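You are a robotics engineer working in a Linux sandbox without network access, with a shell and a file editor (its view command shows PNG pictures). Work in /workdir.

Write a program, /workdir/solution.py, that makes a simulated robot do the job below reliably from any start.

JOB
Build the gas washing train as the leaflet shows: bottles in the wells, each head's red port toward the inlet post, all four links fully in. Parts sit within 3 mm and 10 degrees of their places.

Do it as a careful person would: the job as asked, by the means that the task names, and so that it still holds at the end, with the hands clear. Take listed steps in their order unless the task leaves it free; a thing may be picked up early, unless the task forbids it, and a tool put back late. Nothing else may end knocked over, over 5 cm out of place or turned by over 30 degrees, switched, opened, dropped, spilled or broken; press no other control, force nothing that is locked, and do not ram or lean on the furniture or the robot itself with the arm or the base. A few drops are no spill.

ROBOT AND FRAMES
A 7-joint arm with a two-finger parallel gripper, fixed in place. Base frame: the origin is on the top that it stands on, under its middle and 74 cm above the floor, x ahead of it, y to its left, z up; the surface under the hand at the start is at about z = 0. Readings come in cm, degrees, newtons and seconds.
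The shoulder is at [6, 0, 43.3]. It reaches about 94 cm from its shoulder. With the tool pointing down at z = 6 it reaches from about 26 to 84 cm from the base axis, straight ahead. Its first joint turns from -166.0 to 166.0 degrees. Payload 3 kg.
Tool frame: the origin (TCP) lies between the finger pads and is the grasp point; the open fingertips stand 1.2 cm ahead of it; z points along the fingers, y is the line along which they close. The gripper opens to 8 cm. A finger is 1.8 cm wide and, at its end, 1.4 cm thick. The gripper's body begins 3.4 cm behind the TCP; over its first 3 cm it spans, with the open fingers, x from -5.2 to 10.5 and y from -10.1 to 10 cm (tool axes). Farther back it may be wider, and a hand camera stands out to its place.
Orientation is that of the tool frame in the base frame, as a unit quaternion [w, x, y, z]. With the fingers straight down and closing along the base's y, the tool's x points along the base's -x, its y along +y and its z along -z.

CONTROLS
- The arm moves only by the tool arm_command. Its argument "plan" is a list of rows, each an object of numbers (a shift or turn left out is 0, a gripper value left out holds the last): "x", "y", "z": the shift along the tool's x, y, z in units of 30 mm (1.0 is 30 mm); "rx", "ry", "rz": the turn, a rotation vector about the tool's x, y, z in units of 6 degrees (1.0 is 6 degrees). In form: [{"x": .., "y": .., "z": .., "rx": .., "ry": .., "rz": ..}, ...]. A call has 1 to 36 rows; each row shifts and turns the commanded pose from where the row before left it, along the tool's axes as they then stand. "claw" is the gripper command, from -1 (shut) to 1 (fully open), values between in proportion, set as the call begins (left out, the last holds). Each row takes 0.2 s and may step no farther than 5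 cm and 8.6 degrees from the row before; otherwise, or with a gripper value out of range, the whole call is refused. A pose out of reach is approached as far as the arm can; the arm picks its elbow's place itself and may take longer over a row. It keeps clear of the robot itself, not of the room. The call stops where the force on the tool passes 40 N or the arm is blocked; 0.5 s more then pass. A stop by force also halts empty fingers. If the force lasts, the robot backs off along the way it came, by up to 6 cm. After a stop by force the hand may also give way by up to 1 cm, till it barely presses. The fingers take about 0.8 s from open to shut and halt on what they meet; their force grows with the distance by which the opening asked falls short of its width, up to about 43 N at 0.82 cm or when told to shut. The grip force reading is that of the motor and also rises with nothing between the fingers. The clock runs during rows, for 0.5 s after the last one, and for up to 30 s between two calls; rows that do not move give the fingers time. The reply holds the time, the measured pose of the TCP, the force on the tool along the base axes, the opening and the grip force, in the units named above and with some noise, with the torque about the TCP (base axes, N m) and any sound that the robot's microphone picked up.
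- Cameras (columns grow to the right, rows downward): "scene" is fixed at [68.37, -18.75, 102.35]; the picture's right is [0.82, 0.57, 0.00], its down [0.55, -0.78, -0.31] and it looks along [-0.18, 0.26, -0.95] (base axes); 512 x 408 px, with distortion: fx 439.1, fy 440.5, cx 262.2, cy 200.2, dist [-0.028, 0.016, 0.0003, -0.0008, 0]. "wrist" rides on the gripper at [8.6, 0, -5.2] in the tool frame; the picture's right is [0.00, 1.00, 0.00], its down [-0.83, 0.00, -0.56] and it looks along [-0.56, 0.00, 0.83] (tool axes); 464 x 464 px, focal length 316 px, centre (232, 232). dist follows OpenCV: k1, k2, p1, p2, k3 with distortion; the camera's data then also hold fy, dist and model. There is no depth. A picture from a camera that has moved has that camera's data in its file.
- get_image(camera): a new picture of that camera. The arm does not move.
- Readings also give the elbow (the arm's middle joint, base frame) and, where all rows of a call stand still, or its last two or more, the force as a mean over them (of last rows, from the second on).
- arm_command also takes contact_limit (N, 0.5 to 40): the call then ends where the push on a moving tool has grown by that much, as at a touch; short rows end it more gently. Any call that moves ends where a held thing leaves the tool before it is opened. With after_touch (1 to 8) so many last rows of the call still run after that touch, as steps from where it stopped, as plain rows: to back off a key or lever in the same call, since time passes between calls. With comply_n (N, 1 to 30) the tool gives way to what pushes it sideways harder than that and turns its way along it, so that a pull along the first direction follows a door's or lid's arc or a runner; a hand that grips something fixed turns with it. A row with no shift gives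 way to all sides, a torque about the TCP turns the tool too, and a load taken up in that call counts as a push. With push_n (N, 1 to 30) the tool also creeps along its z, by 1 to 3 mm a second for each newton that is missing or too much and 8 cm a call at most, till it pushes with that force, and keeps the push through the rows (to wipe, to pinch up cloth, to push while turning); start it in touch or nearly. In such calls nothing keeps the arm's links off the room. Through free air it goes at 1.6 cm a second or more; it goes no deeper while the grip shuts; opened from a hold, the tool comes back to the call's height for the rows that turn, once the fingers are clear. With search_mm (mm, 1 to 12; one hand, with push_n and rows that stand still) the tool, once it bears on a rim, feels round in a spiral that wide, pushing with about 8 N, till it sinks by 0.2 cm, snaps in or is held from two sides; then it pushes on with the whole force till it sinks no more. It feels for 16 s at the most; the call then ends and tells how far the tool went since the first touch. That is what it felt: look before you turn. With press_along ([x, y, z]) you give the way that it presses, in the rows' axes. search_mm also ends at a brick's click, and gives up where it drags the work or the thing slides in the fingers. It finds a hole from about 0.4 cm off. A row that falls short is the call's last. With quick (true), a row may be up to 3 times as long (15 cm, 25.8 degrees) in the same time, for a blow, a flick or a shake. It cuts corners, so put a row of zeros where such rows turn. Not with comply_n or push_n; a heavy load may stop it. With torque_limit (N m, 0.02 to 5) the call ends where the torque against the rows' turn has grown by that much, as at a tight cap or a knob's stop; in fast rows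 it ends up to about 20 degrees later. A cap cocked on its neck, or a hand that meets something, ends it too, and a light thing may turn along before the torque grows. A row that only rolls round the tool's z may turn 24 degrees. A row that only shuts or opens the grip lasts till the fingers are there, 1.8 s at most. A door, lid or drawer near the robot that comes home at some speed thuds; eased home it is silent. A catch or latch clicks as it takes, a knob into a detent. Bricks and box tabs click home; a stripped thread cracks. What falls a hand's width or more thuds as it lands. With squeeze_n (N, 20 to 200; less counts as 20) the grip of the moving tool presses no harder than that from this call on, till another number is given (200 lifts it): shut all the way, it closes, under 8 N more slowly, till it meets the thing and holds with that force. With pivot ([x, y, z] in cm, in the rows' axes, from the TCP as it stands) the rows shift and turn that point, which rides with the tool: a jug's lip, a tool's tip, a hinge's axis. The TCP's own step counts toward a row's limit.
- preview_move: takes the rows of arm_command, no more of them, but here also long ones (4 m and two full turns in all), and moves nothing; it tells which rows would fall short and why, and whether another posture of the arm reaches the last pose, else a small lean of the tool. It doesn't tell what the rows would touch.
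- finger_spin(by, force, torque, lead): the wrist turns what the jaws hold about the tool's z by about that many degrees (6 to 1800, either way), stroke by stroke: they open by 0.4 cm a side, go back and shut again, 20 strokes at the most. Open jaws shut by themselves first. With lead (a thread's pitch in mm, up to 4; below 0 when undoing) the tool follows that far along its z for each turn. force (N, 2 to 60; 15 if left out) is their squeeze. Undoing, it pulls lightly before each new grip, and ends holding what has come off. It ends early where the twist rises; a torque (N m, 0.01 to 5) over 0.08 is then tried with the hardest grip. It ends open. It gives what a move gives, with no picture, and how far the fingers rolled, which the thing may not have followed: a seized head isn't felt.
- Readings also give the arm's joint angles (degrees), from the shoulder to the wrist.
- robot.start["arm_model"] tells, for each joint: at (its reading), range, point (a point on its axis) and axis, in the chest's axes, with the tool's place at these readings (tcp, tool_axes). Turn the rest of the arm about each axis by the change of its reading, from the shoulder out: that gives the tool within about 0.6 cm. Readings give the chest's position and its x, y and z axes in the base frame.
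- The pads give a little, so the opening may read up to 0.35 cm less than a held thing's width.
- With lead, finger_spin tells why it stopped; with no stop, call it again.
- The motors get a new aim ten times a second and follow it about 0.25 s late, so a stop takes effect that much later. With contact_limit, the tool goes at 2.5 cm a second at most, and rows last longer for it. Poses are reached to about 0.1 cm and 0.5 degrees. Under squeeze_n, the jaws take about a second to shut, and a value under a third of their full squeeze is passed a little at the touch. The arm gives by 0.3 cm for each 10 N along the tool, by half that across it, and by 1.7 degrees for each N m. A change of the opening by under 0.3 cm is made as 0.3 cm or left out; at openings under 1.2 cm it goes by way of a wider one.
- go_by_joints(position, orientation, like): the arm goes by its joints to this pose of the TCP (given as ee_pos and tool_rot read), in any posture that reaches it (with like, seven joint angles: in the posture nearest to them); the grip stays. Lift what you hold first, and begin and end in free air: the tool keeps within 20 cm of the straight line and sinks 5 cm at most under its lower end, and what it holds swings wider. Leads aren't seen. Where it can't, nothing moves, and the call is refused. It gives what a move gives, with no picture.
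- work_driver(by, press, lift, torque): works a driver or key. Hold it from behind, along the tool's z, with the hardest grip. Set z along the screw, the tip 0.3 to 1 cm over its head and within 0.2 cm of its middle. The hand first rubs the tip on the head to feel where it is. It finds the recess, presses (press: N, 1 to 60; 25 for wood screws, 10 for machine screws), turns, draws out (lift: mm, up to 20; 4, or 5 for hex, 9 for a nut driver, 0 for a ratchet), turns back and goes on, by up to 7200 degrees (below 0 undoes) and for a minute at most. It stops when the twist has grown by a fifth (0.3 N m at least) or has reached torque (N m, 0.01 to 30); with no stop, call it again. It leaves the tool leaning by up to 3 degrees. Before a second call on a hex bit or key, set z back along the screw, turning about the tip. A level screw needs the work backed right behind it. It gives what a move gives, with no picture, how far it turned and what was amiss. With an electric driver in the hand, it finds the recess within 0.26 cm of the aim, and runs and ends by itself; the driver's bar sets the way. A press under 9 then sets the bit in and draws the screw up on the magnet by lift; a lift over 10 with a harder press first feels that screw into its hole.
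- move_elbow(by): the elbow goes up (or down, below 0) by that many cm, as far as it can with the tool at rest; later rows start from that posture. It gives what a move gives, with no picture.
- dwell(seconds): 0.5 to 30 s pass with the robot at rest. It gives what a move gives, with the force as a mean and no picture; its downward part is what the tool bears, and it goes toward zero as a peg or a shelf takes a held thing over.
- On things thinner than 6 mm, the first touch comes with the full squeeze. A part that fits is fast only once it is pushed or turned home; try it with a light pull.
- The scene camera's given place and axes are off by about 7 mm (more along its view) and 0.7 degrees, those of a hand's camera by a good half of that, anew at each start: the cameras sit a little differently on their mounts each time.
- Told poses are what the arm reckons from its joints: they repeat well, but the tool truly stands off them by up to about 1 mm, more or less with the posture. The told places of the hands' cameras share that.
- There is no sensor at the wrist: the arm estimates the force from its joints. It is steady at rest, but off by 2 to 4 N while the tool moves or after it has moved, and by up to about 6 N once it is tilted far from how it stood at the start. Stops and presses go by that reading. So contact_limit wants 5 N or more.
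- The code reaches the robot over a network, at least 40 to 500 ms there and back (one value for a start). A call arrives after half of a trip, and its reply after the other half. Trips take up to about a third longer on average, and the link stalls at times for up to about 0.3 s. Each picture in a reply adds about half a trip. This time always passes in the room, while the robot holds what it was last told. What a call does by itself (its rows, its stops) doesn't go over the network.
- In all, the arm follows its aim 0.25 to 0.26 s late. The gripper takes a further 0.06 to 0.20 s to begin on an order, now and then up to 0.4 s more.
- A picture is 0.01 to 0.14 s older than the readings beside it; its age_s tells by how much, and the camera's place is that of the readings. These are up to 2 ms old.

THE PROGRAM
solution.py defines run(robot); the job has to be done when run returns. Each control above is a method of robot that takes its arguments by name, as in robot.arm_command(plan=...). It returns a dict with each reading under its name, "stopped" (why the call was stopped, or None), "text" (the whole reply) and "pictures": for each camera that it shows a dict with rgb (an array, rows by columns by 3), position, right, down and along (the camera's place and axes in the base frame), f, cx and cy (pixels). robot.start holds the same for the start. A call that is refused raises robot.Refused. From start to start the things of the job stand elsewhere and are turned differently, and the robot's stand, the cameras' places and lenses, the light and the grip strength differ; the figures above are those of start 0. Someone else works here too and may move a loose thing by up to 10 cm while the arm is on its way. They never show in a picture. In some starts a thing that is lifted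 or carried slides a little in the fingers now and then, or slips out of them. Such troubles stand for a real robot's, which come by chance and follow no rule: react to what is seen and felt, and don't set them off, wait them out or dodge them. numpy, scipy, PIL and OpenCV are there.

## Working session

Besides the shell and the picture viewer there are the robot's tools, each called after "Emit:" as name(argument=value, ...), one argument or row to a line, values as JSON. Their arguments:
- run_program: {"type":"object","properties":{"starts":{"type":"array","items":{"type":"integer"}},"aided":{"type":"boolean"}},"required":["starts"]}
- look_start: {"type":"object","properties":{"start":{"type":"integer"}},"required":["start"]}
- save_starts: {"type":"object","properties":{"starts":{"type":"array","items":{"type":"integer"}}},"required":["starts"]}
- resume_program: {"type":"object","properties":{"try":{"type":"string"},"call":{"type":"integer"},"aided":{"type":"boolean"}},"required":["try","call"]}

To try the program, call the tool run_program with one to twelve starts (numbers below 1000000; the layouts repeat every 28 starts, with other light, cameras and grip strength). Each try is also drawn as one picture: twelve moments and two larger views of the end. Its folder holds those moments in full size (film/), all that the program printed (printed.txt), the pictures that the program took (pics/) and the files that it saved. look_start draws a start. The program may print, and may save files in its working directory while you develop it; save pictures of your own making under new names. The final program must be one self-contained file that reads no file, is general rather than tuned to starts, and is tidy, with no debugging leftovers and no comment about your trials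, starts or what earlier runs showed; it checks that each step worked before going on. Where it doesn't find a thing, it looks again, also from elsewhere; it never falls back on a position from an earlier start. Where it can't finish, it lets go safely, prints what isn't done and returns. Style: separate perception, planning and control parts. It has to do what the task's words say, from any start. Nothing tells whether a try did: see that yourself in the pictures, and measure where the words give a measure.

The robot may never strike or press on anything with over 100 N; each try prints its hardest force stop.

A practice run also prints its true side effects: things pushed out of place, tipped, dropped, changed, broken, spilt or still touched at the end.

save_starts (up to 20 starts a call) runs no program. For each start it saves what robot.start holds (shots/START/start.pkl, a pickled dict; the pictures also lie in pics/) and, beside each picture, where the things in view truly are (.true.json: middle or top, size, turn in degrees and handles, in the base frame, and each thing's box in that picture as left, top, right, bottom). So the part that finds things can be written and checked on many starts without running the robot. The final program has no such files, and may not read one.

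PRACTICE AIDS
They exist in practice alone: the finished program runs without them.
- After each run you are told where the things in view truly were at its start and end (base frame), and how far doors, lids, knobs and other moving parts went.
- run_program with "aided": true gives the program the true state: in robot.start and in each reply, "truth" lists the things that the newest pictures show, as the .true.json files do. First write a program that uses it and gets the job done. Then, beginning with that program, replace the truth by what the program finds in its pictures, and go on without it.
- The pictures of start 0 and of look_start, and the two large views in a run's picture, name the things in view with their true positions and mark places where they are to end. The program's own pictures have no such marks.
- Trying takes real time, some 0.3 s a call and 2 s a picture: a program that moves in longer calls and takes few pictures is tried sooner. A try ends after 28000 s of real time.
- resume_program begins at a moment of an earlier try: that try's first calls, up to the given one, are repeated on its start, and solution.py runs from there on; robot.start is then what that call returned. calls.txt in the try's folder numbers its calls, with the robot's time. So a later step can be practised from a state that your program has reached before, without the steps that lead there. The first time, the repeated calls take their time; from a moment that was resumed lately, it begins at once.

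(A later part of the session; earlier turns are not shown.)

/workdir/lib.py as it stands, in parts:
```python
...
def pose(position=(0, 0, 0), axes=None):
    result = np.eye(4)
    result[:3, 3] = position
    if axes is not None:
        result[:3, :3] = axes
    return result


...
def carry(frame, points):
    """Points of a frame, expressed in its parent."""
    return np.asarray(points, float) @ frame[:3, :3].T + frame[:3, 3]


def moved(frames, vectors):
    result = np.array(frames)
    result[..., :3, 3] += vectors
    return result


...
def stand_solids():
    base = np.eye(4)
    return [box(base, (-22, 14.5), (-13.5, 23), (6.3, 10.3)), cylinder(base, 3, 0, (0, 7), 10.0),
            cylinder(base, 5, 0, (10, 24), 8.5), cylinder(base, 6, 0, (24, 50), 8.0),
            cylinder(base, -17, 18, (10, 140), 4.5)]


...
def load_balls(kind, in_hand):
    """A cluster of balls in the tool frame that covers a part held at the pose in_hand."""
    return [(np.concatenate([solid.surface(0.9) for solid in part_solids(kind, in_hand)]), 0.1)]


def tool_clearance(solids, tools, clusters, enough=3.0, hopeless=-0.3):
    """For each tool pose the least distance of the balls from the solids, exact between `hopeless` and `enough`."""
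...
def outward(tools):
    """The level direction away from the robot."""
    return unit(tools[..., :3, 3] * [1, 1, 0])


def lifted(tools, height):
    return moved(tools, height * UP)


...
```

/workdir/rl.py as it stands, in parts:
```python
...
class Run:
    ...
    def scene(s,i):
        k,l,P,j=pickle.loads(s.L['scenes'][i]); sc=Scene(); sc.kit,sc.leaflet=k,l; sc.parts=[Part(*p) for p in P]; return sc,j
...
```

```bash
cd /workdir && cat src/b3_parts.py; cat dev.py; cat build.py; cat lg.sh
```

```text
# How far a fit lets a part be off: along three axes in cm, and about them in degrees.
FREE, LEVEL, SLIDING = (1, 1, 1, 20, 20, 20), (1, 1, 0, 0, 0, 20), (1, 1, 0, 0, 0, 0)
SNUG, HELD, SWUNG = (0.3, 0.3, 0.3, 2, 2, 5), (0.03, 0.06, 0.1, 0, 0), (0.05, 0.06, 0.3, 0, 5)


def grip_outline(view, frame):
    """The edges of a link's blue grip that form its outline in a view."""
    eye, core = carry(inverse(frame), view.eye) - GRIP_Z * UP, GRIP_HALF - GRIP_ROUNDING
    curves = []
    for along, (a, b) in enumerate(((1, 2), (2, 0), (0, 1))):
        for side_a, side_b in itertools.product((-1, 1), repeat=2):
            if (side_a * eye[a] > core[a]) != (side_b * eye[b] > core[b]):
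                points, tangents = np.zeros((5, 3)), np.tile(np.eye(3)[along], (5, 1))
                points[:, along] = np.linspace(-0.95, 0.95, 5) * core[along]
                points[:, a], points[:, b] = side_a * core[a], side_b * core[b]
                out = unit(np.cross(tangents, eye - points))
                out *= np.sign((out * points).sum(1, keepdims=True))
                curves.append((points + GRIP_ROUNDING * out + GRIP_Z * UP, tangents, out))
    return joined(curves)


def tube_root(view, frame):
    """Where the tube enters the end of a link's grip that faces the camera."""
    end = np.sign(carry(inverse(frame), view.eye)[0]) * GRIP_HALF[0]
    spokes = circle(1.0, 24)[:, ::-1]
    points = spokes * LEG_RADIUS + (end, 0, GRIP_Z)
    sight = unit(carry(inverse(frame), view.eye) - points)
    plain = ((sight * spokes).sum(1) > 0.25) & (np.abs(sight[:, 0]) > 0.4)
    return points[plain], np.cross([1, 0, 0], spokes)[plain], spokes[plain]


def leg_lines(view, frame):
    """The middle lines of a link's legs."""
    points = np.array([(x, 0, z) for x in (-LEG_X, LEG_X) for z in np.linspace(0.4, LEG_LENGTH - 0.3, 4)])
    return points, np.tile(UP, (len(points), 1)), unit(np.cross(UP, carry(inverse(frame), view.eye) - points))


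def band_line(view, frame, edge=0):
    """The middle line of a bottle's blue band, or its lower (-1) or upper (1) edge.

    These are its near side, and its far side as seen through the mouth.
    """
    points, tangents, spokes = ring(BAND_RADIUS, (0, 0, BAND_Z + edge * BAND_WIDTH / 2), 36)
    sight = unit(carry(inverse(frame), view.eye) - points)
    facing = (sight * spokes).sum(1)
    plain = (facing > 0.22) | ((facing < -0.3) & (sight[:, 2] > 0.4))
    return points[plain], tangents[plain], np.tile(UP * (edge or 1), (plain.sum(), 1))


def end_edge(view, frame, radius, z, end, x=0.0):
    """The stretch of a cylinder's lower (end = -1) or upper (1) edge that belongs to its outline."""
    points, tangents, spokes = ring(radius, (x, 0, z), 20)
    sight = unit(carry(inverse(frame), view.eye) - points)
    outer = (sight * spokes).sum(1) * np.sign(sight[:, 2] * end) < -0.4
    return points[outer], tangents[outer], spokes[outer]


def side_outline(kind, view, frame):
    """The outline of a part's round pieces, as seen from the side."""
    if kind == "bottle":
        return joined([flanks(view, frame, BOTTLE_RADIUS, np.linspace(0.6, BAND_Z - 1.2, 7)),
                       end_edge(view, frame, BOTTLE_RADIUS, 0, -1), end_edge(view, frame, BOTTLE_RADIUS, BOTTLE_HEIGHT, 1)])
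    if kind == "link":
        return joined([end_edge(view, frame, LEG_RADIUS - 0.04, 0, -1, x) for x in (-LEG_X, LEG_X)])
    return joined([flanks(view, frame, HEAD_RADIUS, np.linspace(-1.7, -0.3, 4)),
                   end_edge(view, frame, PLUG_RADIUS - 0.15, 0.1 - PLUG_END, -1),
                   flanks(view, frame, TUBE_RADIUS - 0.06, np.linspace(0.4 - HEAD_LENGTH, -5, 6), -PORT_OFFSET)])


def port_outline(view, frame, x, red, reach, solids):
    """The red ring round a port, or the edge of a plain port."""
    if red:
        return trace_outline(view, view.red_edge, frame, ring(RED_RADIUS, (x, 0, 0), 20), reach, "fall", 0.03, solids)
    return trace_outline(view, view.light, frame, ring(PORT_RADIUS, (x, 0, 0), 14), reach, "rise", 0.04, solids)


def side_on(view, frame, least):
    """Whether a view looks across the frame's z axis, by at least that angle."""
    return least < angle_between(view.eye - frame[:3, 3], frame[:3, 2]) < 180 - least


def part_outlines(kind, view, frame, reach, solids):
    """What a view shows of a part: the outline of its coloured mark first, then its other lines."""
    scale = view.scale(Part(kind, frame).mark)
    reach, close = max(2.0, reach * scale), scale > 24

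    def trace(image, curve, pattern, least, hiding=()):
        return trace_outline(view, image, frame, curve, reach, pattern, least, [*solids, *hiding])

    if kind == "link":
        grip = part_solids(kind, frame)[-1:]
        outlines = [trace(view.blue_edge, grip_outline(view, frame), "fall", 0.025)]
        if close:
            outlines += [trace(view.blue_edge, tube_root(view, frame), "rise", 0.025),
                         trace(view.light, side_outline(kind, view, frame), "step", 0.012, part_solids(kind, frame))]
        elif side_on(view, frame, 25):
            outlines.append(trace(view.busy, leg_lines(view, frame), 2 * LEG_RADIUS * scale + 1, 0.12, grip))
    elif kind == "bottle":
        lean = np.sin(np.radians(angle_between(view.eye - carry(frame, BAND_Z * UP), frame[:3, 2])))
        if BAND_WIDTH * scale * lean > 7:
            outlines = [trace(view.blue_edge, joined([band_line(view, frame, edge) for edge in (-1, 1)]), "fall", 0.01)]
        else:
            outlines = [trace(view.blue_edge, band_line(view, frame), 0.8 * BAND_WIDTH * scale * lean, 0.012)]
        if side_on(view, frame, 15 if close else 30):
            outlines.append(trace(view.light, side_outline(kind, view, frame), "step", 0.012))
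    else:
        outlines = [trace_outline(view, view.light, frame, top_rim(view, frame, (0, 0, 0)), reach, "fall", 0.04, solids)]
        if angle_between(view.eye - frame[:3, 3], frame[:3, 2]) < 78:
            outlines = [port_outline(view, frame, x, x < 0, reach, solids) for x in (-PORT_OFFSET, PORT_OFFSET)] + outlines
        if close:
            outlines.append(trace(view.light, side_outline(kind, view, frame), "step", 0.012, part_solids(kind, frame)[:1]))
    return outlines


def fit_part(kind, views, frame, solids, freedom=FREE, reaches=(0.5, 0.25, 0.12), pivot=None):
    """Fits a part's pose to the views. Returns it with its agreement."""
    mark = Part(kind, frame).mark
    views = [v for v in views if v.covers(v.project(mark))]

    def tracer(guess, reach):
        return [o for view in views for o in part_outlines(kind, view, guess, reach, solids)]

    frame = fit_pose(frame, tracer, reaches, freedom, pose(mark) if pivot is None else pivot)
    return frame, agreement(kind, views, frame, solids)


def agreement(kind, views, frame, solids):
    """The shares of a part's mark and of its other lines that the views show where they belong."""
    close, sought = np.zeros(2), np.zeros(2)
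    for view in views:
        allowed = 0.7 + 0.04 * view.scale(Part(kind, frame).mark)
        for index, outline in enumerate(part_outlines(kind, view, frame, 0.25, solids)):
            close[min(index, 1)] += (np.abs(outline.misfit(frame)) < allowed).sum()
            sought[min(index, 1)] += outline.sought
    return close / (sought + 4)


def directions(count):
    """Unit vectors spread evenly over the sphere."""
    z = np.linspace(1, -1, count)
    around = np.arange(count) * np.pi * (3 - np.sqrt(5))
    return np.c_[np.sqrt(1 - z * z) * np.cos(around), np.sqrt(1 - z * z) * np.sin(around), z]


def unrest(kind, frames, solids):
    """How far a part would stick in the solids or float above them, for each frame."""
    points = np.concatenate([s.surface(2.2) for s in part_solids(kind, np.eye(4))])
    placed = points @ frames[:, :3, :3].transpose(0, 2, 1) + frames[:, None, :3, 3]
    upright = frames[:, 2, 2] > 0.95
    gaps = [s.distance(placed).min(1) for s in solids]
    return np.abs(np.min([np.where(upright & s.holed, np.maximum(g, 0), g) for s, g in zip(solids, gaps)], axis=0))


def leaders(frames, scores, count, apart):
    """The best frames whose z axes are that many degrees apart."""
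    kept = []
    for frame in frames[np.argsort(-scores)[:200]]:
        if len(kept) < count and all(angle_between(frame[:3, 2], other[:3, 2]) > apart for other in kept):
            kept.append(frame)
    return kept


def guess_link(views, spot, solids):
    """Likely poses of a link whose grip shows as the spot."""
    point = locate_grip(views, spot, solids) if spot.thickness > 0.28 * spot.length else None
    if point is None:
        return []
    views = [v for v in views if v.sees(point, solids)]
    spins = np.array([turn("z", yaw) @ shift(z=-GRIP_Z) for yaw in range(0, 180, 15)])
    frames = (np.array([frame_along(point, z) for z in directions(260)])[:, None] @ spins).reshape(-1, 4, 4)
    frames = frames[unrest("link", frames, [s for s in solids if s.distance(point) < 6]) < 0.7]
    if not len(frames):
        return []
    corners = np.array(list(itertools.product((-0.9, 0.9), repeat=3))) * GRIP_HALF + GRIP_Z * UP
    tube = [(x, 0, z) for x in (-LEG_X, LEG_X) for z in (0.3, 1.1, 1.9, 2.7, 3.3)]
    blue = [v.blue_mask for v in views]
    metal = [cv2.GaussianBlur(v.busy * (1 - spread(b, 1.0)), (0, 0), 0.2 * v.scale(point)) for v, b in zip(views, blue)]
    return leaders(frames, evidence(views, blue, frames, corners) + evidence(views, metal, frames, tube), 4, 35)


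def guess_bottle(views, spot, solids):
    """Likely poses of a bottle, standing or lying, whose band shows as the spot."""
    guesses = []
    for level in (BOARD_TOP + BAND_Z, BOARD_TOP + BOTTLE_RADIUS + 0.8):
        point = spot.at_height(level)
        near = [v for v in views if v.sees(point, solids)]
        if not near or not 1.2 < spot.length * np.linalg.norm(point - spot.view.eye) < 5.5:
            continue
        if level > BAND_Z:
            centres = [spot.at_height(floor + BAND_Z) for floor in (0, BOARD_TOP, WELL_FLOOR)]
            steps, axes = np.arange(-1.8, 1.81, 0.2), [np.eye(4)]
        else:
            centres = [spot.at_height(z + 0.8) - 0.8 * UP for z in BOTTLE_RADIUS + np.arange(0, 2.6, 0.5)]
            steps = np.arange(-1.2, 1.21, 0.3)
            axes = [turn("z", yaw) @ turn("y", lean) for yaw in range(0, 180, 15) for lean in (72, 90, 108)]
        places = np.array([pose(centre + (x, y, 0)) for centre in centres for x in steps for y in steps])
        frames = (places[:, None] @ np.array(axes)).reshape(-1, 4, 4)
        bands = [spread(v.blue_mask - cv2.morphologyEx(v.blue_mask, cv2.MORPH_OPEN, disc(0.45 * v.scale(point))), 1.0)
                 for v in near]
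        best = frames[evidence(near, bands, frames, circle(BOTTLE_RADIUS, 14)).argmax()]
        if level > BAND_Z:
            guesses.append(best @ shift(z=-BAND_Z))
            continue
        for flip, lean in itertools.product((0, 180), (72, 90)):
            guess = pose(best[:3, 3]) @ turn("z", heading(best[:3, 2]) + flip) @ turn("y", lean) @ shift(z=-BAND_Z)
            guesses += [guess] if guess[2, 3] > 0.3 else []
    return guesses


@dataclass
class Spot:
    """A blue patch in a view; its length and thickness are angles in radians."""
    view: View
    ray: np.ndarray
    length: float
    thickness: float

    def at_height(self, z):
        return self.view.eye + np.multiply.outer((z - self.view.eye[2]) / min(self.ray[2], -0.05), self.ray)

    def belongs_to(self, part):
        """Whether it is a part's blue mark, or that mark mirrored in a link's legs."""
        points, allowed = part.mark[None], {"link": 1.6, "bottle": 2.0, "head": 0.0}[part.kind]
        if part.kind == "link" and self.thickness * np.linalg.norm(part.mark - self.view.eye) < 2.5 * LEG_RADIUS:
            points = np.r_[points, carry(part.pose, [(x, 0, z) for x in (-LEG_X, LEG_X) for z in (0.8, 2.6)])]
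        return np.linalg.norm(np.cross(points - self.view.eye, self.ray), axis=1).min() < allowed

    def is_print(self, leaflet):
        sheet = inverse(leaflet @ turn("x", LEAFLET_SLOPE))
        eye, ray = carry(sheet, self.view.eye), sheet[:3, :3] @ self.ray
        depth = -eye[2] / min(ray[2], -0.01)
        x, y, _ = eye + depth * ray
        known = np.linalg.norm(np.subtract(LEAFLET_PRINTS, (x, y)), axis=1).min() < 1.3
        return abs(x) < LEAFLET_WIDTH / 2 and 0 < y < LEAFLET_LENGTH and (known or self.length * depth < 2.1)


def blue_spots(view):
    """The blue patches in a view."""
    mask = ((view.blue_mask > 0.25) & (view.hidden == 0)).astype(np.uint8)
    inside, spots = cv2.distanceTransform(mask, cv2.DIST_L2, 3), []
    count, labels, boxes, _ = cv2.connectedComponentsWithStats(mask)
    for label in range(1, count):
        if boxes[label, cv2.CC_STAT_AREA] >= 14:
            pixels = np.argwhere(labels == label)[:, ::-1]
            middle, sides, _ = cv2.minAreaRect(pixels.astype(np.float32))
            sizes = np.array([max(sides), 2 * inside[pixels[:, 1], pixels[:, 0]].max() - 1]) / view.focal[0]
            spots.append(Spot(view, view.ray(middle), *sizes))
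    return spots


def locate_grip(views, spot, solids):
    """Where along a spot's ray the other views show a link's grip as well, or None."""
    points = spot.at_height(np.arange(0.5, TRAIN_TOP + 5, 0.15))
    ranges = np.linalg.norm(points - spot.view.eye, axis=1)
    fitting = (np.abs(spot.thickness * ranges - 1.6) < 0.9) & (np.min([s.distance(points) for s in solids], 0) > 0.35)
    fitting &= np.min([s.distance(points) for s in solids], 0) < 5
    points, score = points[fitting], np.zeros(fitting.sum())
    for view in views if len(points) else ():
        if angle_between(view.eye - points[0], -spot.ray) > 7:
            blue = cv2.GaussianBlur(view.blue_mask, (0, 0), 0.45 * view.scale(points[0]))
            score += (sample(blue, view.project(points)) - 0.3) * view.sees(points, solids)
    return points[score.argmax()] if len(points) and score.max() > 0.2 else None


def best_fit(kind, views, guesses, solids):
    """The part that the views bear out best, starting from each guess, or None."""
    best, best_score = None, 0.75
    for guess in guesses:
        frame, (mark, lines) = fit_part(kind, views, guess, solids)
        score = mark + 0.5 * lines - 0.5 * max(0, unrest(kind, frame[None], solids)[0] - 0.3)
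        if score > best_score:
            best, best_score = Part(kind, frame), score
    return best


def strange_spots(view, scene):
    """The blue patches in a view that neither the known parts nor the leaflet account for."""
    spots = [spot for spot in blue_spots(view) if not any(spot.belongs_to(part) for part in scene.parts)]
    return [spot for spot in spots if scene.leaflet is None or not spot.is_print(scene.leaflet)]


def find_blue_parts(views, scene):
    """The links and bottles that the views show besides the scene's parts, and the spots left unexplained."""
    spots = sorted((s for v in views for s in strange_spots(v, scene)), key=lambda s: -s.length * s.thickness)
    solids, known = scene.screens(), list(scene.parts)
    for kind, guess in (("link", guess_link), ("bottle", guess_bottle)):
        for spot in spots:
            if not any(spot.belongs_to(part) for part in known):
                part = best_fit(kind, views, guess(views, spot, solids), solids)
                if part and all(np.linalg.norm(part.mark - other.mark) > 1.2 for other in known):
                    known.append(part)
    return known[len(scene.parts):], [s for s in spots if not any(s.belongs_to(part) for part in known)]


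def find_head(views, site, solids):
    """The pose of a head that stands upright at about the site, or None."""
    views = [v for v in views if v.sees(site[:3, 3], solids)]
    if not views:
        return None
    steps = np.arange(-1.3, 1.31, 0.1)
    frames = frames_around(pose(site[:3, 3]), steps, steps, [0])
    red = frames[evidence(views, [v.red_mask for v in views], frames, circle(RED_RADIUS - 0.12, 10)).argmax()]
    yaw = heading(site[:3, 3] - red[:3, 3])
    fits = [fit_part("head", views, red @ turn("z", yaw + aside) @ shift(x=PORT_OFFSET), solids, LEVEL, (0.25, 0.12))
            for aside in (0, -18, 18)]
    frame, (mark, lines) = max(fits, key=lambda fit: fit[1].sum())
    return frame if mark > 0.4 and lines > 0.15 else None


def in_sight(part, view, solids):
    """Whether a view has most of a part's mark in it. A bottle's band doesn't show from straight above."""
    if part.kind == "bottle" and not side_on(view, part.pose @ shift(z=BAND_Z), 22):
        return False
    radius = {"bottle": BAND_RADIUS, "head": PORT_OFFSET + RED_RADIUS, "link": GRIP_HALF[0]}[part.kind]
    points = part.mark + circle(radius, 12) @ part.pose[:3, :3].T
    return view.sees(points, solids).mean() > 0.55


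def find_again(part, view, solids):
    """The pose of a part that a view shows at about its known place, or None."""
    if part.kind == "head" and part.upright:
        return find_head([view], part.pose, solids)
    frame, (mark, _) = fit_part(part.kind, [view], part.pose, solids, LEVEL)
    return frame if mark > 0.3 else None


def resting_poses(part, level):
    """The part's pose made exact for each way it can rest on something level; level is the table's height."""
    frame, poses = part.pose, []
    if part.tilt < 14:
        floors = {"bottle": (0, BOARD_TOP, WELL_FLOOR), "link": (0, BOARD_TOP, TRAIN_TOP - PORT_DEPTH),
                  "head": (RACK_TOP + HEAD_HEIGHT, TRAIN_TOP)}[part.kind]
        poses = [shift(*part.mark[:2], level + z) @ turn("z", heading(frame[:3, 0])) for z in floors]
    elif abs(part.tilt - 90) < 14 and (part.kind == "bottle" or part.kind == "link" and abs(frame[2, 1]) > 0.99):
        height, back = (BOTTLE_RADIUS, BAND_Z) if part.kind == "bottle" else (GRIP_HALF[1], GRIP_Z)
        flat = turn("z", heading(frame[:3, 2])) @ turn("y", 90) @ turn("z", -90 * np.sign(frame[2, 1] or 1))
        poses = [shift(*part.mark[:2], level + z + height) @ flat @ shift(z=-back) for z in (0, BOARD_TOP)]
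    return [p for p in poses if abs(Part(part.kind, p).mark[2] - part.mark[2]) < 0.3]


def settle(part, views, scene):
    """Refits a part, knowing that it rests on something level, if the views allow for that."""
    solids = scene.screens(without=[part])
    free = agreement(part.kind, views, part.pose, solids)
    part.level = False
    for guess in resting_poses(part, scene.kit[2, 3]):
        frame, shares = fit_part(part.kind, views, guess, solids, (1, 1, 0.1, 0, 0, 20), (0.2, 0.12))
        frame[2, 3] = guess[2, 3]
        if part.upright or (shares.sum() > free.sum() - 0.15 and unrest(part.kind, frame[None], solids)[0] < 0.15):
            part.pose, part.level = frame, True
    if part.kind == "bottle" and not part.upright:
        part.pose = frame_along(part.pose[:3, 3], part.pose[:3, 2])


def fit_held(kind, view, frame):
    """The pose of a part that the fingers took at the frame, or None. It may have slid or swung between the pads."""
    view = view.without_fingers()
    across = view.tool[:3, 1]
    level = unit(np.cross(across, UP))
    pivot = pose(view.tool[:3, 3], np.c_[level, across, np.cross(level, across)])
    best, best_score, slides = None, 0.4, (0, 0.3, 0.6, 0.9, 1.2, 1.6)
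    for freedom, starts, doubt, enough in (
            (HELD, [(0, 0)], 0.0, 0.85), (HELD, [(slide, 0) for slide in slides[1:]], 0.03, 0.62),
            (SWUNG, itertools.product(slides[::2], (0, -7, 7, -15, 15, -25, 25)), 0.15, 0)):
        for slide, lean in starts:
            guess = pivot @ shift(z=-slide) @ turn("y", lean) @ inverse(pivot) @ frame
            other, (mark, lines) = fit_part(kind, [view], guess, [], (*freedom, 3 * (kind == "head")), pivot=pivot)
            if mark + 0.3 * lines - doubt > best_score:
                best, best_score = other, mark + 0.3 * lines - doubt
        if best_score > enough:
            break
    return best


def locate_ring(views, point, trace):
    """Where a ring near the point really is, or None. trace(view, frame, reach) finds its outline."""
    def tracer(frame, reach):
        return [trace(view, frame, max(2.0, reach * view.scale(point))) for view in views]

    frame = fit_pose(pose(point), tracer, (0.3, 0.2, 0.1), SLIDING, pose(point))
    close = sum((np.abs(o.misfit(frame)) < 1.2).sum() for o in tracer(frame, 0.15))
    return frame[:3, 3] if close >= 8 * len(views) else None


def locate_port(views, point, red, solids):
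    return locate_ring(views, point, lambda view, frame, reach: port_outline(view, frame, 0, red, reach, solids))


def locate_well(views, point, solids):
    return locate_ring(views, point, lambda view, frame, reach: trace_outline(
        view, view.light, frame, ring(WELL_RADIUS, count=32), reach, "step", 0.025, solids))


def is_gone(part, view, solids):
    """Whether a view looks right at the place of a link's grip or a bottle's band and shows no blue."""
    if part.kind == "link":
        points = part.mark + circle(0.3, 6)
    elif part.kind == "bottle" and side_on(view, part.pose @ shift(z=BAND_Z), 22):
        points = carry(part.pose, band_line(view, part.pose)[0])
    else:
        return False
    if len(points) < 6 or not view.sees(points, solids).all():
        return False
    return sample(spread(view.blue_mask, 1.0), view.project(points)).mean() < 0.08

# ---- development logging
import pickle as _pk, time as _tm, traceback as _tb
np.set_printoptions(precision=2,suppress=True,linewidth=200)
_L={'views':[],'events':[],'scenes':[]}; _out=open('dev.txt','w'); _B={}
def _log(*a): print('%6.1f'%_B.get('t',0),'#%d'%_B.get('n',0),*a,file=_out,flush=True)
def _kit(p): return (inverse(_B['b'].scene.kit)@p) if _B['b'].scene.kit is not None else p
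def _d(p): q=_kit(p); return '(%.2f %.2f %.2f t%.1f y%.1f)'%(*q[:3,3],angle_between(q[:3,2],UP),heading(q[:3,0]))
def _wrap(cls,name,before=None,after=None):
    f=getattr(cls,name) if cls else globals()[name]
    def g(*a,**k):
        if before: before(*a,**k)
        r=f(*a,**k)
        if after: after(r,*a,**k)
        return r
    if cls: setattr(cls,name,g)
    else: globals()[name]=g
def _read(r,self,reply):
    _B['t']=reply['time_s']; _B['n']=_B.get('n',-1)+1
    if reply.get('stopped'): _log('  stop:',reply['stopped'][:70],'F',reply['wrist_force'],'w',reply['width'],'at',reply['ee_pos'])
_wrap(Arm,'read',after=_read)
_pic=Arm.picture
def _picture(self,camera):
    r=self.robot.get_image(camera=camera); _B['n']+=1; _B['truth']=r.get('truth'); return r['pictures'][camera]
Arm.picture=_picture
def _view(v,self,picture,position,opening):
    v.index=len(_L['views']); _L['views'].append((dict(picture),np.array(position),opening,_B.get('truth')))
_wrap(HandCamera,'view',after=_view)
_MID={'link':2.25,'bottle':4.3,'head':-4.5}; _NM={'link':'tube link','bottle':'gas washing bottle','head':'bottle head'}
def _err(kind,frame):
    T=[t for t in (_B.get('truth') or []) if t['name']==_NM[kind]]
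    if not T: return ''
    c=carry(frame,[0,0,_MID[kind]]); t=min(T,key=lambda t:np.linalg.norm(c-t['centre']))
    return 'ERR%s tt%s'%(c-t['centre'],t['tilt'])
def _stock(r,self,*a):
    _log('STOCK',len(_L['views']),'views; missing',self.scene.missing())
    for p in self.scene.parts:
        if not p.seated: _log('   ',p.kind,_d(p.pose),'level' if p.level else '')
_wrap(Lookout,'take_stock',after=_stock)
def _next0(self,j): _L['scenes'].append(_pk.dumps((self.scene.kit,self.scene.leaflet,[(p.kind,p.pose,p.level,p.seated,p.moves) for p in self.scene.parts],j))); _B['c']=_tm.process_time()
def _next(m,self,j):
    if m is None: return _log('MOVE none')
    ln=lambda v: angle_between(v.tool[:3,2],-UP); g=m.pick.grasp
    _log('MOVE %d'%(len(_L['scenes'])-1),m.part.kind,_d(m.part.pose),'SEAT' if m.seats else 'PARK',_d(m.place.frame),'%s w%.1f lean %.0f/%.0f cost %.1f %.1f cpu %.0f'%('' if g.exact else 'PINCH',g.width,ln(m.pick),ln(m.place),m.pick.cost,m.place.cost,_tm.process_time()-_B['c']))
_wrap(Planner,'next_move',_next0,_next)
_conf=Lookout.confirm
def _confirm(self,part,view):
    f,sh=fit_part(part.kind,[view],part.pose,self.scene.screens(without=[part]),LEVEL); old=part.mark
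    _L['events'].append(('confirm',view.index,part.kind,part.pose,f))
    _log('  confirm v%d'%view.index,part.kind,'' if in_sight(part,view,self.scene.screens(without=[part])) else 'HIDDEN',sh,'d',Part(part.kind,f).mark-old,_d(f),_err(part.kind,f))
    return _conf(self,part,view)
Lookout.confirm=_confirm
def _held(r,kind,view,frame):
    _L['events'].append(('held',view.index,kind,frame,r))
    if r is None: return _log('  held v%d NONE'%view.index)
    a,b=inverse(view.tool)@frame,inverse(view.tool)@r; m=b@inverse(a)
    _log('  held v%d'%view.index,agreement(kind,[view],r,[]),'d',m[:3,3],'rot',Rotation.from_matrix(m[:3,:3]).as_rotvec(degrees=True),_err(kind,r),'w',_B['b'].arm.width)
_wrap(None,'fit_held',after=_held)
_wrap(Lookout,'find_seat',after=lambda r,self,move,view:_log('  seat at',_d(r)))
_wrap(None,'locate_ring',after=lambda r,views,point,trace:_log('   ring',None if r is None else r-point))
_wrap(Builder,'push_home',after=lambda r,self,goal:_log('  home',r,'off',self.arm.pose[:3,3]-self.over(goal,0)[:3,3],'F',self.arm.force))
_wrap(Arm,'feel_for_hole',after=lambda r,self:_log('  FEEL',self.pose[:3,3]))
_wrap(Lookout,'forget',before=lambda self,p:_log('  forget',p.kind,_d(p.pose)))
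_ti=Trouble.__init__
def _trouble(self,*a): _log('TROUBLE',*a); Exception.__init__(self,*a)
Trouble.__init__=_trouble
_wrap(Builder,'build',before=lambda self:_B.update(b=self))
MOST_TROUBLES=10
_run=run
def run(robot):
    go=robot.go_by_joints
    def go2(**k):
        was=_B['b'].arm.joints.round().astype(int).tolist(); like=np.array(k['like'])
        try: r=go(**k)
        except robot.Refused as e: _log('  REFUSED',was,'->',like.round().astype(int).tolist(),np.array(k['position']),str(e)[:60]); raise
        if np.abs(like-r['joint angles']).max()>6: _log('  POSTURE',like.round().astype(int).tolist(),'got',np.round(r['joint angles']).astype(int).tolist())
        return r
    robot.go_by_joints=go2
    try: _run(robot)
    except Exception: _log(_tb.format_exc()); print(_tb.format_exc()[-600:])
    finally:
        b=_B['b']; _L['error']=b.lookout.camera.error; _L['kit']=b.scene.kit; _L['leaflet']=b.scene.leaflet; _L['mount']=b.lookout.camera.mount
        _L['start']={k:v for k,v in robot.start.items() if k!='pictures'}
        _pk.dump(_L,open('log.pkl','wb')); _log('END cpu %.0f'%_tm.process_time())
import glob,sys
files=sorted(glob.glob('/workdir/src/*.py'))
src=''.join(open(f).read() for f in files)
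open('/workdir/lib.py','w').write(src)
extra=''.join('\n'+open(f).read() for f in sys.argv[1:])
open('/workdir/solution.py','w').write(src.rstrip('\n')+'\n'+extra)
#!/bin/bash
# short log: lg.sh run [from] [count]
grep -E "MOVE|TOW|TROUBLE|left the tool|STOCK|FEEL|NONE|home False|Error|blocked|passe|END" runs/$1/dev.txt | cut -c1-${W:-150} | tail -n +${2:-1} | head -${3:-40}
```

```bash
cd /workdir && cat t6.py t20.py rl.py; for r in runs/02*; do echo $r $(grep -h TROUBLE $r/dev.txt | sed 's/.*TROUBLE//' | sort | uniq -c | tr '\n' ';'); done | cut -c1-260
```

```text
from truth import *
import sys,time,os
TW=float(os.environ.get("TW",0))
def desc(sc,p):
    q=inverse(sc.kit)@p
    return f"({q[0,3]:.1f},{q[1,3]:.1f},{q[2,3]:.1f})"
def lean(T): return angle_between(T[:3,2],-UP)
def sim(s,sc,verbose=True):
    sc.suspects=[]; K=Kinematics(start(s)); R=Router(K); P=Planner(R,sc); q=np.array(start(s)['joint angles'],float)
    n=0; t00=time.time()
    while any(sc.open_seats(k) for k in STAGES) and n<30:
        t0=time.time(); m=P.next_move(q)
        if m is None: pickle.dump((sc,q),open(f'scenes/stuck{s}.pkl','wb')); print(s,'STUCK',[(p.kind,desc(sc,p.pose),round(p.tilt)) for p in sc.parts if not p.seated],flush=True); return False
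        g=m.pick.grasp; sol=sc.solids(without=[m.part]); hb=hand_balls(g.opening)
        r1=next(R.routes(sc.solids(),q,m.pick.joints,hb),None); r2=next(R.routes(sol,m.pick.joints,m.place.joints,hb+load_balls(m.part.kind,inverse(g.hold))),None)
        if (verbose and (not m.seats or not m.part.upright or m.cost>5.5)) or r1 is None or r2 is None:
            print(s,n,m.part.kind,desc(sc,m.part.pose),'t%.0f'%m.part.tilt,'->','SEAT' if m.seats else desc(sc,m.place.frame),'' if g.exact else 'PINCH o%.1f s%.2f a%.0f'%(g.opening,m.pick.slant,pose_gap(m.pick.frame,m.part.pose)[1]),'w%.1f'%g.width,
              'lean %.0f/%.0f'%(lean(m.pick.tool),lean(m.place.tool)),'c %.1f %.1f'%(m.pick.cost,m.place.cost),'r',r1 and len(r1),r2 and len(r2),'%.0fs'%(time.time()-t0),flush=True)
        p=m.part; p.pose=m.place.frame; p.moves+=1; p.seated=m.seats; p.level=True; q=m.place.joints; n+=1
        if p.kind=='bottle' and not p.upright: p.pose=frame_along(p.pose[:3,3],p.pose[:3,2])
    print(s,'done',n,'moves %.0fs'%(time.time()-t00),flush=True); return True
if __name__=='__main__':
    for s in map(int,sys.argv[1:]): sim(s,pickle.load(open(f'scenes/{s}.pkl','rb')))
from rl import *
import sys,time
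for a in sys.argv[1:]:
    n,k=a.split(':'); r=Run(n); sc,q=r.scene(int(k)); P=Planner(r.R,sc); t0=time.time(); m=P.next_move(q)
    if m is None: print(a,'none',time.time()-t0); continue
    g=m.pick.grasp; d=lambda p:'%s t%.0f'%((inverse(sc.kit)@p)[:3,3].round(1),angle_between(p[:3,2],UP))
    print(a,m.part.kind,d(m.part.pose),d(m.place.frame),'exact' if g.exact else 'pinch','w%.1f'%g.width,'lean %.0f/%.0f'%tuple(angle_between(v.tool[:3,2],-UP) for v in (m.pick,m.place)),'c %.1f %.1f'%(m.pick.cost,m.place.cost),m.pick.joints.round(),m.place.joints.round(),'%.0fs'%(time.time()-t0),flush=True)
from draw import *
import glob
class Run:
    def __init__(s,name):
        s.dir=sorted(glob.glob(f'/workdir/runs/{name}*'),key=len)[0] if not name.startswith('/') else name
        s.L=L=pickle.load(open(s.dir+'/log.pkl','rb')); s.cam=HandCamera.__new__(HandCamera); s.cam.mount=L['mount']; s.cam.error=L['error']
        s.K=Kinematics(L['start']); s.R=Router(s.K)
    def v(s,i):
        p,pos,w,t=s.L['views'][i]; v=s.cam.view(p,pos,w); v.rgb=p['rgb']; v.truth=t; v.index=i; return v
    def scene(s,i):
        k,l,P,j=pickle.loads(s.L['scenes'][i]); sc=Scene(); sc.kit,sc.leaflet=k,l; sc.parts=[Part(*p) for p in P]; return sc,j
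def show(ims,cols=2,scale=1.0): mont(ims,'v/a.png',cols,scale,None)
runs/020_start28
runs/020_start30
runs/020_start31
runs/020_start32 1 a link is not where it should be; 2 a move was stopped: the held thing left the tool; the commanded pose is now the measured one; 1 something is in the way at the spare place; 4 the link is not in the fingers;
runs/020_start37 2 a bottle is not where it should be;
runs/020_start39 1 the bottle is not in the fingers; 5 the fingers met something above the link;
runs/020_start40 1 the head is not in the fingers;
runs/020_start43 1 a bottle is not where it should be;
runs/020_start44
runs/020_start45 1 the fingers met something above the bottle;
runs/020_start46 1 the link is not in the fingers;
runs/020_start47
runs/021_start29 1 no way was found to go on; 6 something was touched on the way; 1 the bottle is not in the fingers; 2 the hand met something on its way to the bottle; 1 the link is not in the fingers;
runs/021_start41 1 no way was found to go on; 1 the hand met something on its way to the link;
runs/021_start48
runs/021_start49 1 the bottle is not in the fingers; 1 the link is not in the fingers;
runs/021_start50
runs/021_start51 1 a bottle is not where it should be; 1 a move was stopped: the held thing left the tool; the commanded pose is now the measured one; 1 the link is not in the fingers;
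runs/021_start52
runs/021_start53 1 a move was stopped: the held thing left the tool; the commanded pose is now the measured one; 2 the bottle is not in the fingers;
runs/021_start54
runs/021_start55 1 the bottle is not in the fingers;
runs/021_start57 1 a bottle is no longer where it was; 2 something was touched on the way;
runs/021_start69 9 no way was found to go on; 1 the link is not in the fingers;
runs/022_start41
runs/023_start41
runs/024_start41grep: runs/022_start41/dev.txt: No such file or directory
grep: runs/023_start41/dev.txt: No such file or directory
grep: runs/024_start41/dev.txt: No such file or directory
```

```bash
cd /workdir && ./lg.sh 021_start29 1 30; echo; ./lg.sh 021_start57 1 16
```

```text
  94.6 #56 STOCK 22 views; missing []
  94.6 #56 MOVE 0 link (-8.41 -7.82 1.00 t0.0 y125.9) PARK (12.00 9.00 1.00 t0.0 y30.0)  w1.3 lean 0/0 cost 2.2 1.7 cpu 13
 145.3 #78 MOVE 1 link (0.11 -8.60 1.00 t0.0 y33.3) PARK (6.00 -7.50 1.00 t0.0 y90.0)  w1.3 lean 0/0 cost 0.7 2.7 cpu 13
 190.5 #97 MOVE 2 bottle (-0.88 11.51 1.38 t79.2 y89.9) PARK (-15.89 -7.34 2.73 t79.1 y-122.7) PINCH w3.2 lean 13/13 cost 1.7 10.3 cpu 9
 245.7 #122 STOCK 39 views; missing []
 245.7 #122 MOVE 3 bottle (-15.38 -8.22 2.56 t90.2 y61.8) SEAT (-5.60 0.00 2.20 t0.0 y-30.0)  w3.2 lean 52/38 cost 1.8 0.9 cpu 2
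 287.0 #147 MOVE 4 bottle (-26.72 -8.48 1.00 t0.0 y5.6) SEAT (5.60 0.00 2.20 t0.0 y30.0)  w3.2 lean 0/0 cost 2.3 0.5 cpu 7
 334.3 #172 MOVE 5 bottle (-32.24 6.51 1.61 t91.1 y1.3) PARK (-26.65 -3.78 2.60 t90.0 y30.0) PINCH w3.2 lean 35/36 cost 1.9 2.6 cpu 8
 372.2 #191 TROUBLE something was touched on the way
 387.1 #201 TROUBLE something was touched on the way
 401.3 #211 TROUBLE something was touched on the way
 413.9 #220 TROUBLE something was touched on the way
 421.8 #226 TROUBLE something was touched on the way
 426.1 #230 TROUBLE something was touched on the way
 447.0 #245 STOCK 67 views; missing []
 447.0 #245 MOVE 6 bottle (-48.17 7.11 2.10 t95.0 y177.8) PARK (-28.22 -8.85 2.60 t90.0 y60.0) PINCH w3.2 lean 42/37 cost 4.4 1.3 cpu 7
 469.4 #254 TROUBLE the hand met something on its way to the bottle
 498.7 #274 STOCK 75 views; missing []
 498.7 #274 MOVE 7 bottle (-48.22 6.60 3.05 t101.2 y-179.7) PARK (-28.22 -8.85 2.60 t90.0 y60.0) PINCH w3.2 lean 48/36 cost 4.3 1.3 cpu 6
 526.4 #284 TROUBLE the hand met something on its way to the bottle
 594.5 #329 STOCK 95 views; missing []
 594.5 #329 MOVE 8 bottle (-33.69 5.07 1.19 t88.4 y165.7) PARK (-23.65 -3.78 2.60 t90.0 y30.0) PINCH w3.2 lean 42/41 cost 2.5 2.3 cpu 7
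 619.9 #338   stop: stopped in row 7: the held thing left the tool; the commanded pose is  F [0.9, 1.0, -1.3] w 0.0 at [20.7, 18.65, 13.46]
 619.9 #338 TROUBLE the bottle is not in the fingers
 637.9 #352 STOCK 103 views; missing []
 637.9 #352 MOVE 9 bottle (-30.77 3.35 2.59 t97.5 y-27.1) PARK (-26.65 -14.72 2.60 t90.0 y-30.0) PINCH w3.2 lean 24/32 cost 2.2 2.6 cpu 8
 693.6 #377 STOCK 110 views; missing []
 693.6 #377 MOVE 10 bottle (-26.60 -14.77 2.54 t89.8 y59.6) PARK (-6.00 9.00 1.00 t0.0 y30.0)  w3.2 lean 32/58 cost 1.1 1.7 cpu 5
 733.8 #399 MOVE 11 bottle (-6.03 8.88 1.00 t0.0 y30.0) SEAT (11.20 0.00 2.20 t0.0 y135.0)  w3.2 lean 0/0 cost 0.3 0.1 cpu 1
 763.3 #419 MOVE 12 bottle (-4.49 -15.57 1.00 t0.0 y-5.4) SEAT (0.00 0.00 2.20 t0.0 y135.0)  w3.2 lean 0/0 cost 0.1 0.1 cpu 1

 112.5 #68 STOCK 25 views; missing []
 112.5 #68 MOVE 0 link (-8.41 -7.82 1.00 t0.0 y-54.4) PARK (12.00 9.00 1.00 t0.0 y-150.0)  w1.3 lean 0/0 cost 2.0 1.7 cpu 14
 156.7 #88 MOVE 1 link (0.11 -8.61 1.00 t0.0 y-147.3) PARK (6.00 -7.50 1.00 t0.0 y90.0)  w1.3 lean 0/0 cost 0.2 2.7 cpu 13
 197.4 #107 MOVE 2 bottle (-26.71 -8.49 1.00 t0.0 y-7.2) SEAT (0.00 0.00 2.20 t0.0 y60.0)  w3.2 lean 0/0 cost 2.1 0.5 cpu 10
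 244.4 #132 MOVE 3 bottle (-32.22 6.39 1.61 t90.7 y0.6) PARK (-26.65 -3.78 2.60 t90.0 y30.0) PINCH w3.2 lean 35/36 cost 2.1 2.7 cpu 6
 255.2 #136 TROUBLE a bottle is no longer where it was
 269.3 #148 STOCK 47 views; missing []
 269.3 #148 MOVE 4 bottle (-32.19 6.42 1.62 t91.7 y1.1) PARK (-28.22 -13.15 2.60 t90.0 y120.0) PINCH w3.2 lean 6/2 cost 2.5 2.1 cpu 8
 310.0 #170 TROUBLE something was touched on the way
 328.5 #183 TROUBLE something was touched on the way
 367.7 #205 STOCK 58 views; missing []
 374.3 #211 STOCK 61 views; missing []
 374.3 #211 MOVE 5 bottle (-20.36 -7.53 2.59 t90.7 y-0.1) PARK (-28.22 -8.85 2.60 t90.0 y60.0) PINCH w3.2 lean 4/5 cost 2.2 1.5 cpu 9
 444.4 #245 STOCK 68 views; missing []
 444.4 #245 MOVE 6 bottle (-28.17 -8.75 2.58 t90.4 y149.6) SEAT (5.60 0.00 2.20 t0.0 y-30.0)  w3.2 lean 44/46 cost 1.2 1.0 cpu 2
 478.0 #268 MOVE 7 bottle (-0.82 11.48 1.46 t79.5 y90.3) PARK (-25.80 -14.50 2.60 t90.0 y-90.0) PINCH w3.2 lean 10/1 cost 1.0 1.9 cpu 7
```

```bash
cd /workdir && python3 build.py && cat > t34.py <<'E'
from rl import *
np.set_printoptions(precision=2,suppress=True)
r=Run('021_start29'); sc,q=r.scene(5)
for p in sc.parts:
    if p.kind=='bottle' and not p.upright:
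        print(p.pose[:3,3],carry(p.pose,[0,0,8.6]))
        b=load_balls('bottle',np.eye(4))
        print([round(tool_clearance(stand_solids(),lifted(p.pose,h),b,5,-5)[0],2) for h in range(0,10)])
        for d in (1,2,3): print(d,[round(tool_clearance(stand_solids(),moved(lifted(p.pose,h),d*outward(p.pose)),b,5,-5)[0],2) for h in range(0,10)])
print(sc.kit)
E
python3 t34.py; ls runs/021_start29 runs/021_start29/film | head -30
```

```text
[22.3  20.13  1.59] [13.7  19.95  1.43]
[np.float64(3.22), np.float64(2.22), np.float64(1.22), np.float64(0.22), np.float64(-0.77), np.float64(-0.94), np.float64(-0.94), np.float64(-0.94), np.float64(-0.92), np.float64(-0.89)]
1 [np.float64(3.23), np.float64(2.23), np.float64(1.23), np.float64(0.23), np.float64(-0.2), np.float64(-0.2), np.float64(-0.2), np.float64(-0.2), np.float64(-0.19), np.float64(-0.17)]
2 [np.float64(3.3), np.float64(2.32), np.float64(1.38), np.float64(0.63), np.float64(0.54), np.float64(0.54), np.float64(0.54), np.float64(0.54), np.float64(0.55), np.float64(0.57)]
3 [np.float64(3.51), np.float64(2.62), np.float64(1.83), np.float64(1.33), np.float64(1.29), np.float64(1.29), np.float64(1.29), np.float64(1.29), np.float64(1.31), np.float64(1.34)]
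[[ 1.    0.    0.   54.54]
 [-0.    1.    0.   13.61]
 [ 0.    0.    1.   -0.01]
 [ 0.    0.    0.    1.  ]]
runs/021_start29:
calls.txt
dev.txt
film
film.png
log.pkl
pics
printed.txt
solution.py

runs/021_start29/film:
00_0s.png
01_34s.png
02_81s.png
03_132s.png
04_201s.png
05_284s.png
06_390s.png
07_541s.png
08_745s.png
09_871s.png
10_1021s.png
11_1173s.png
```

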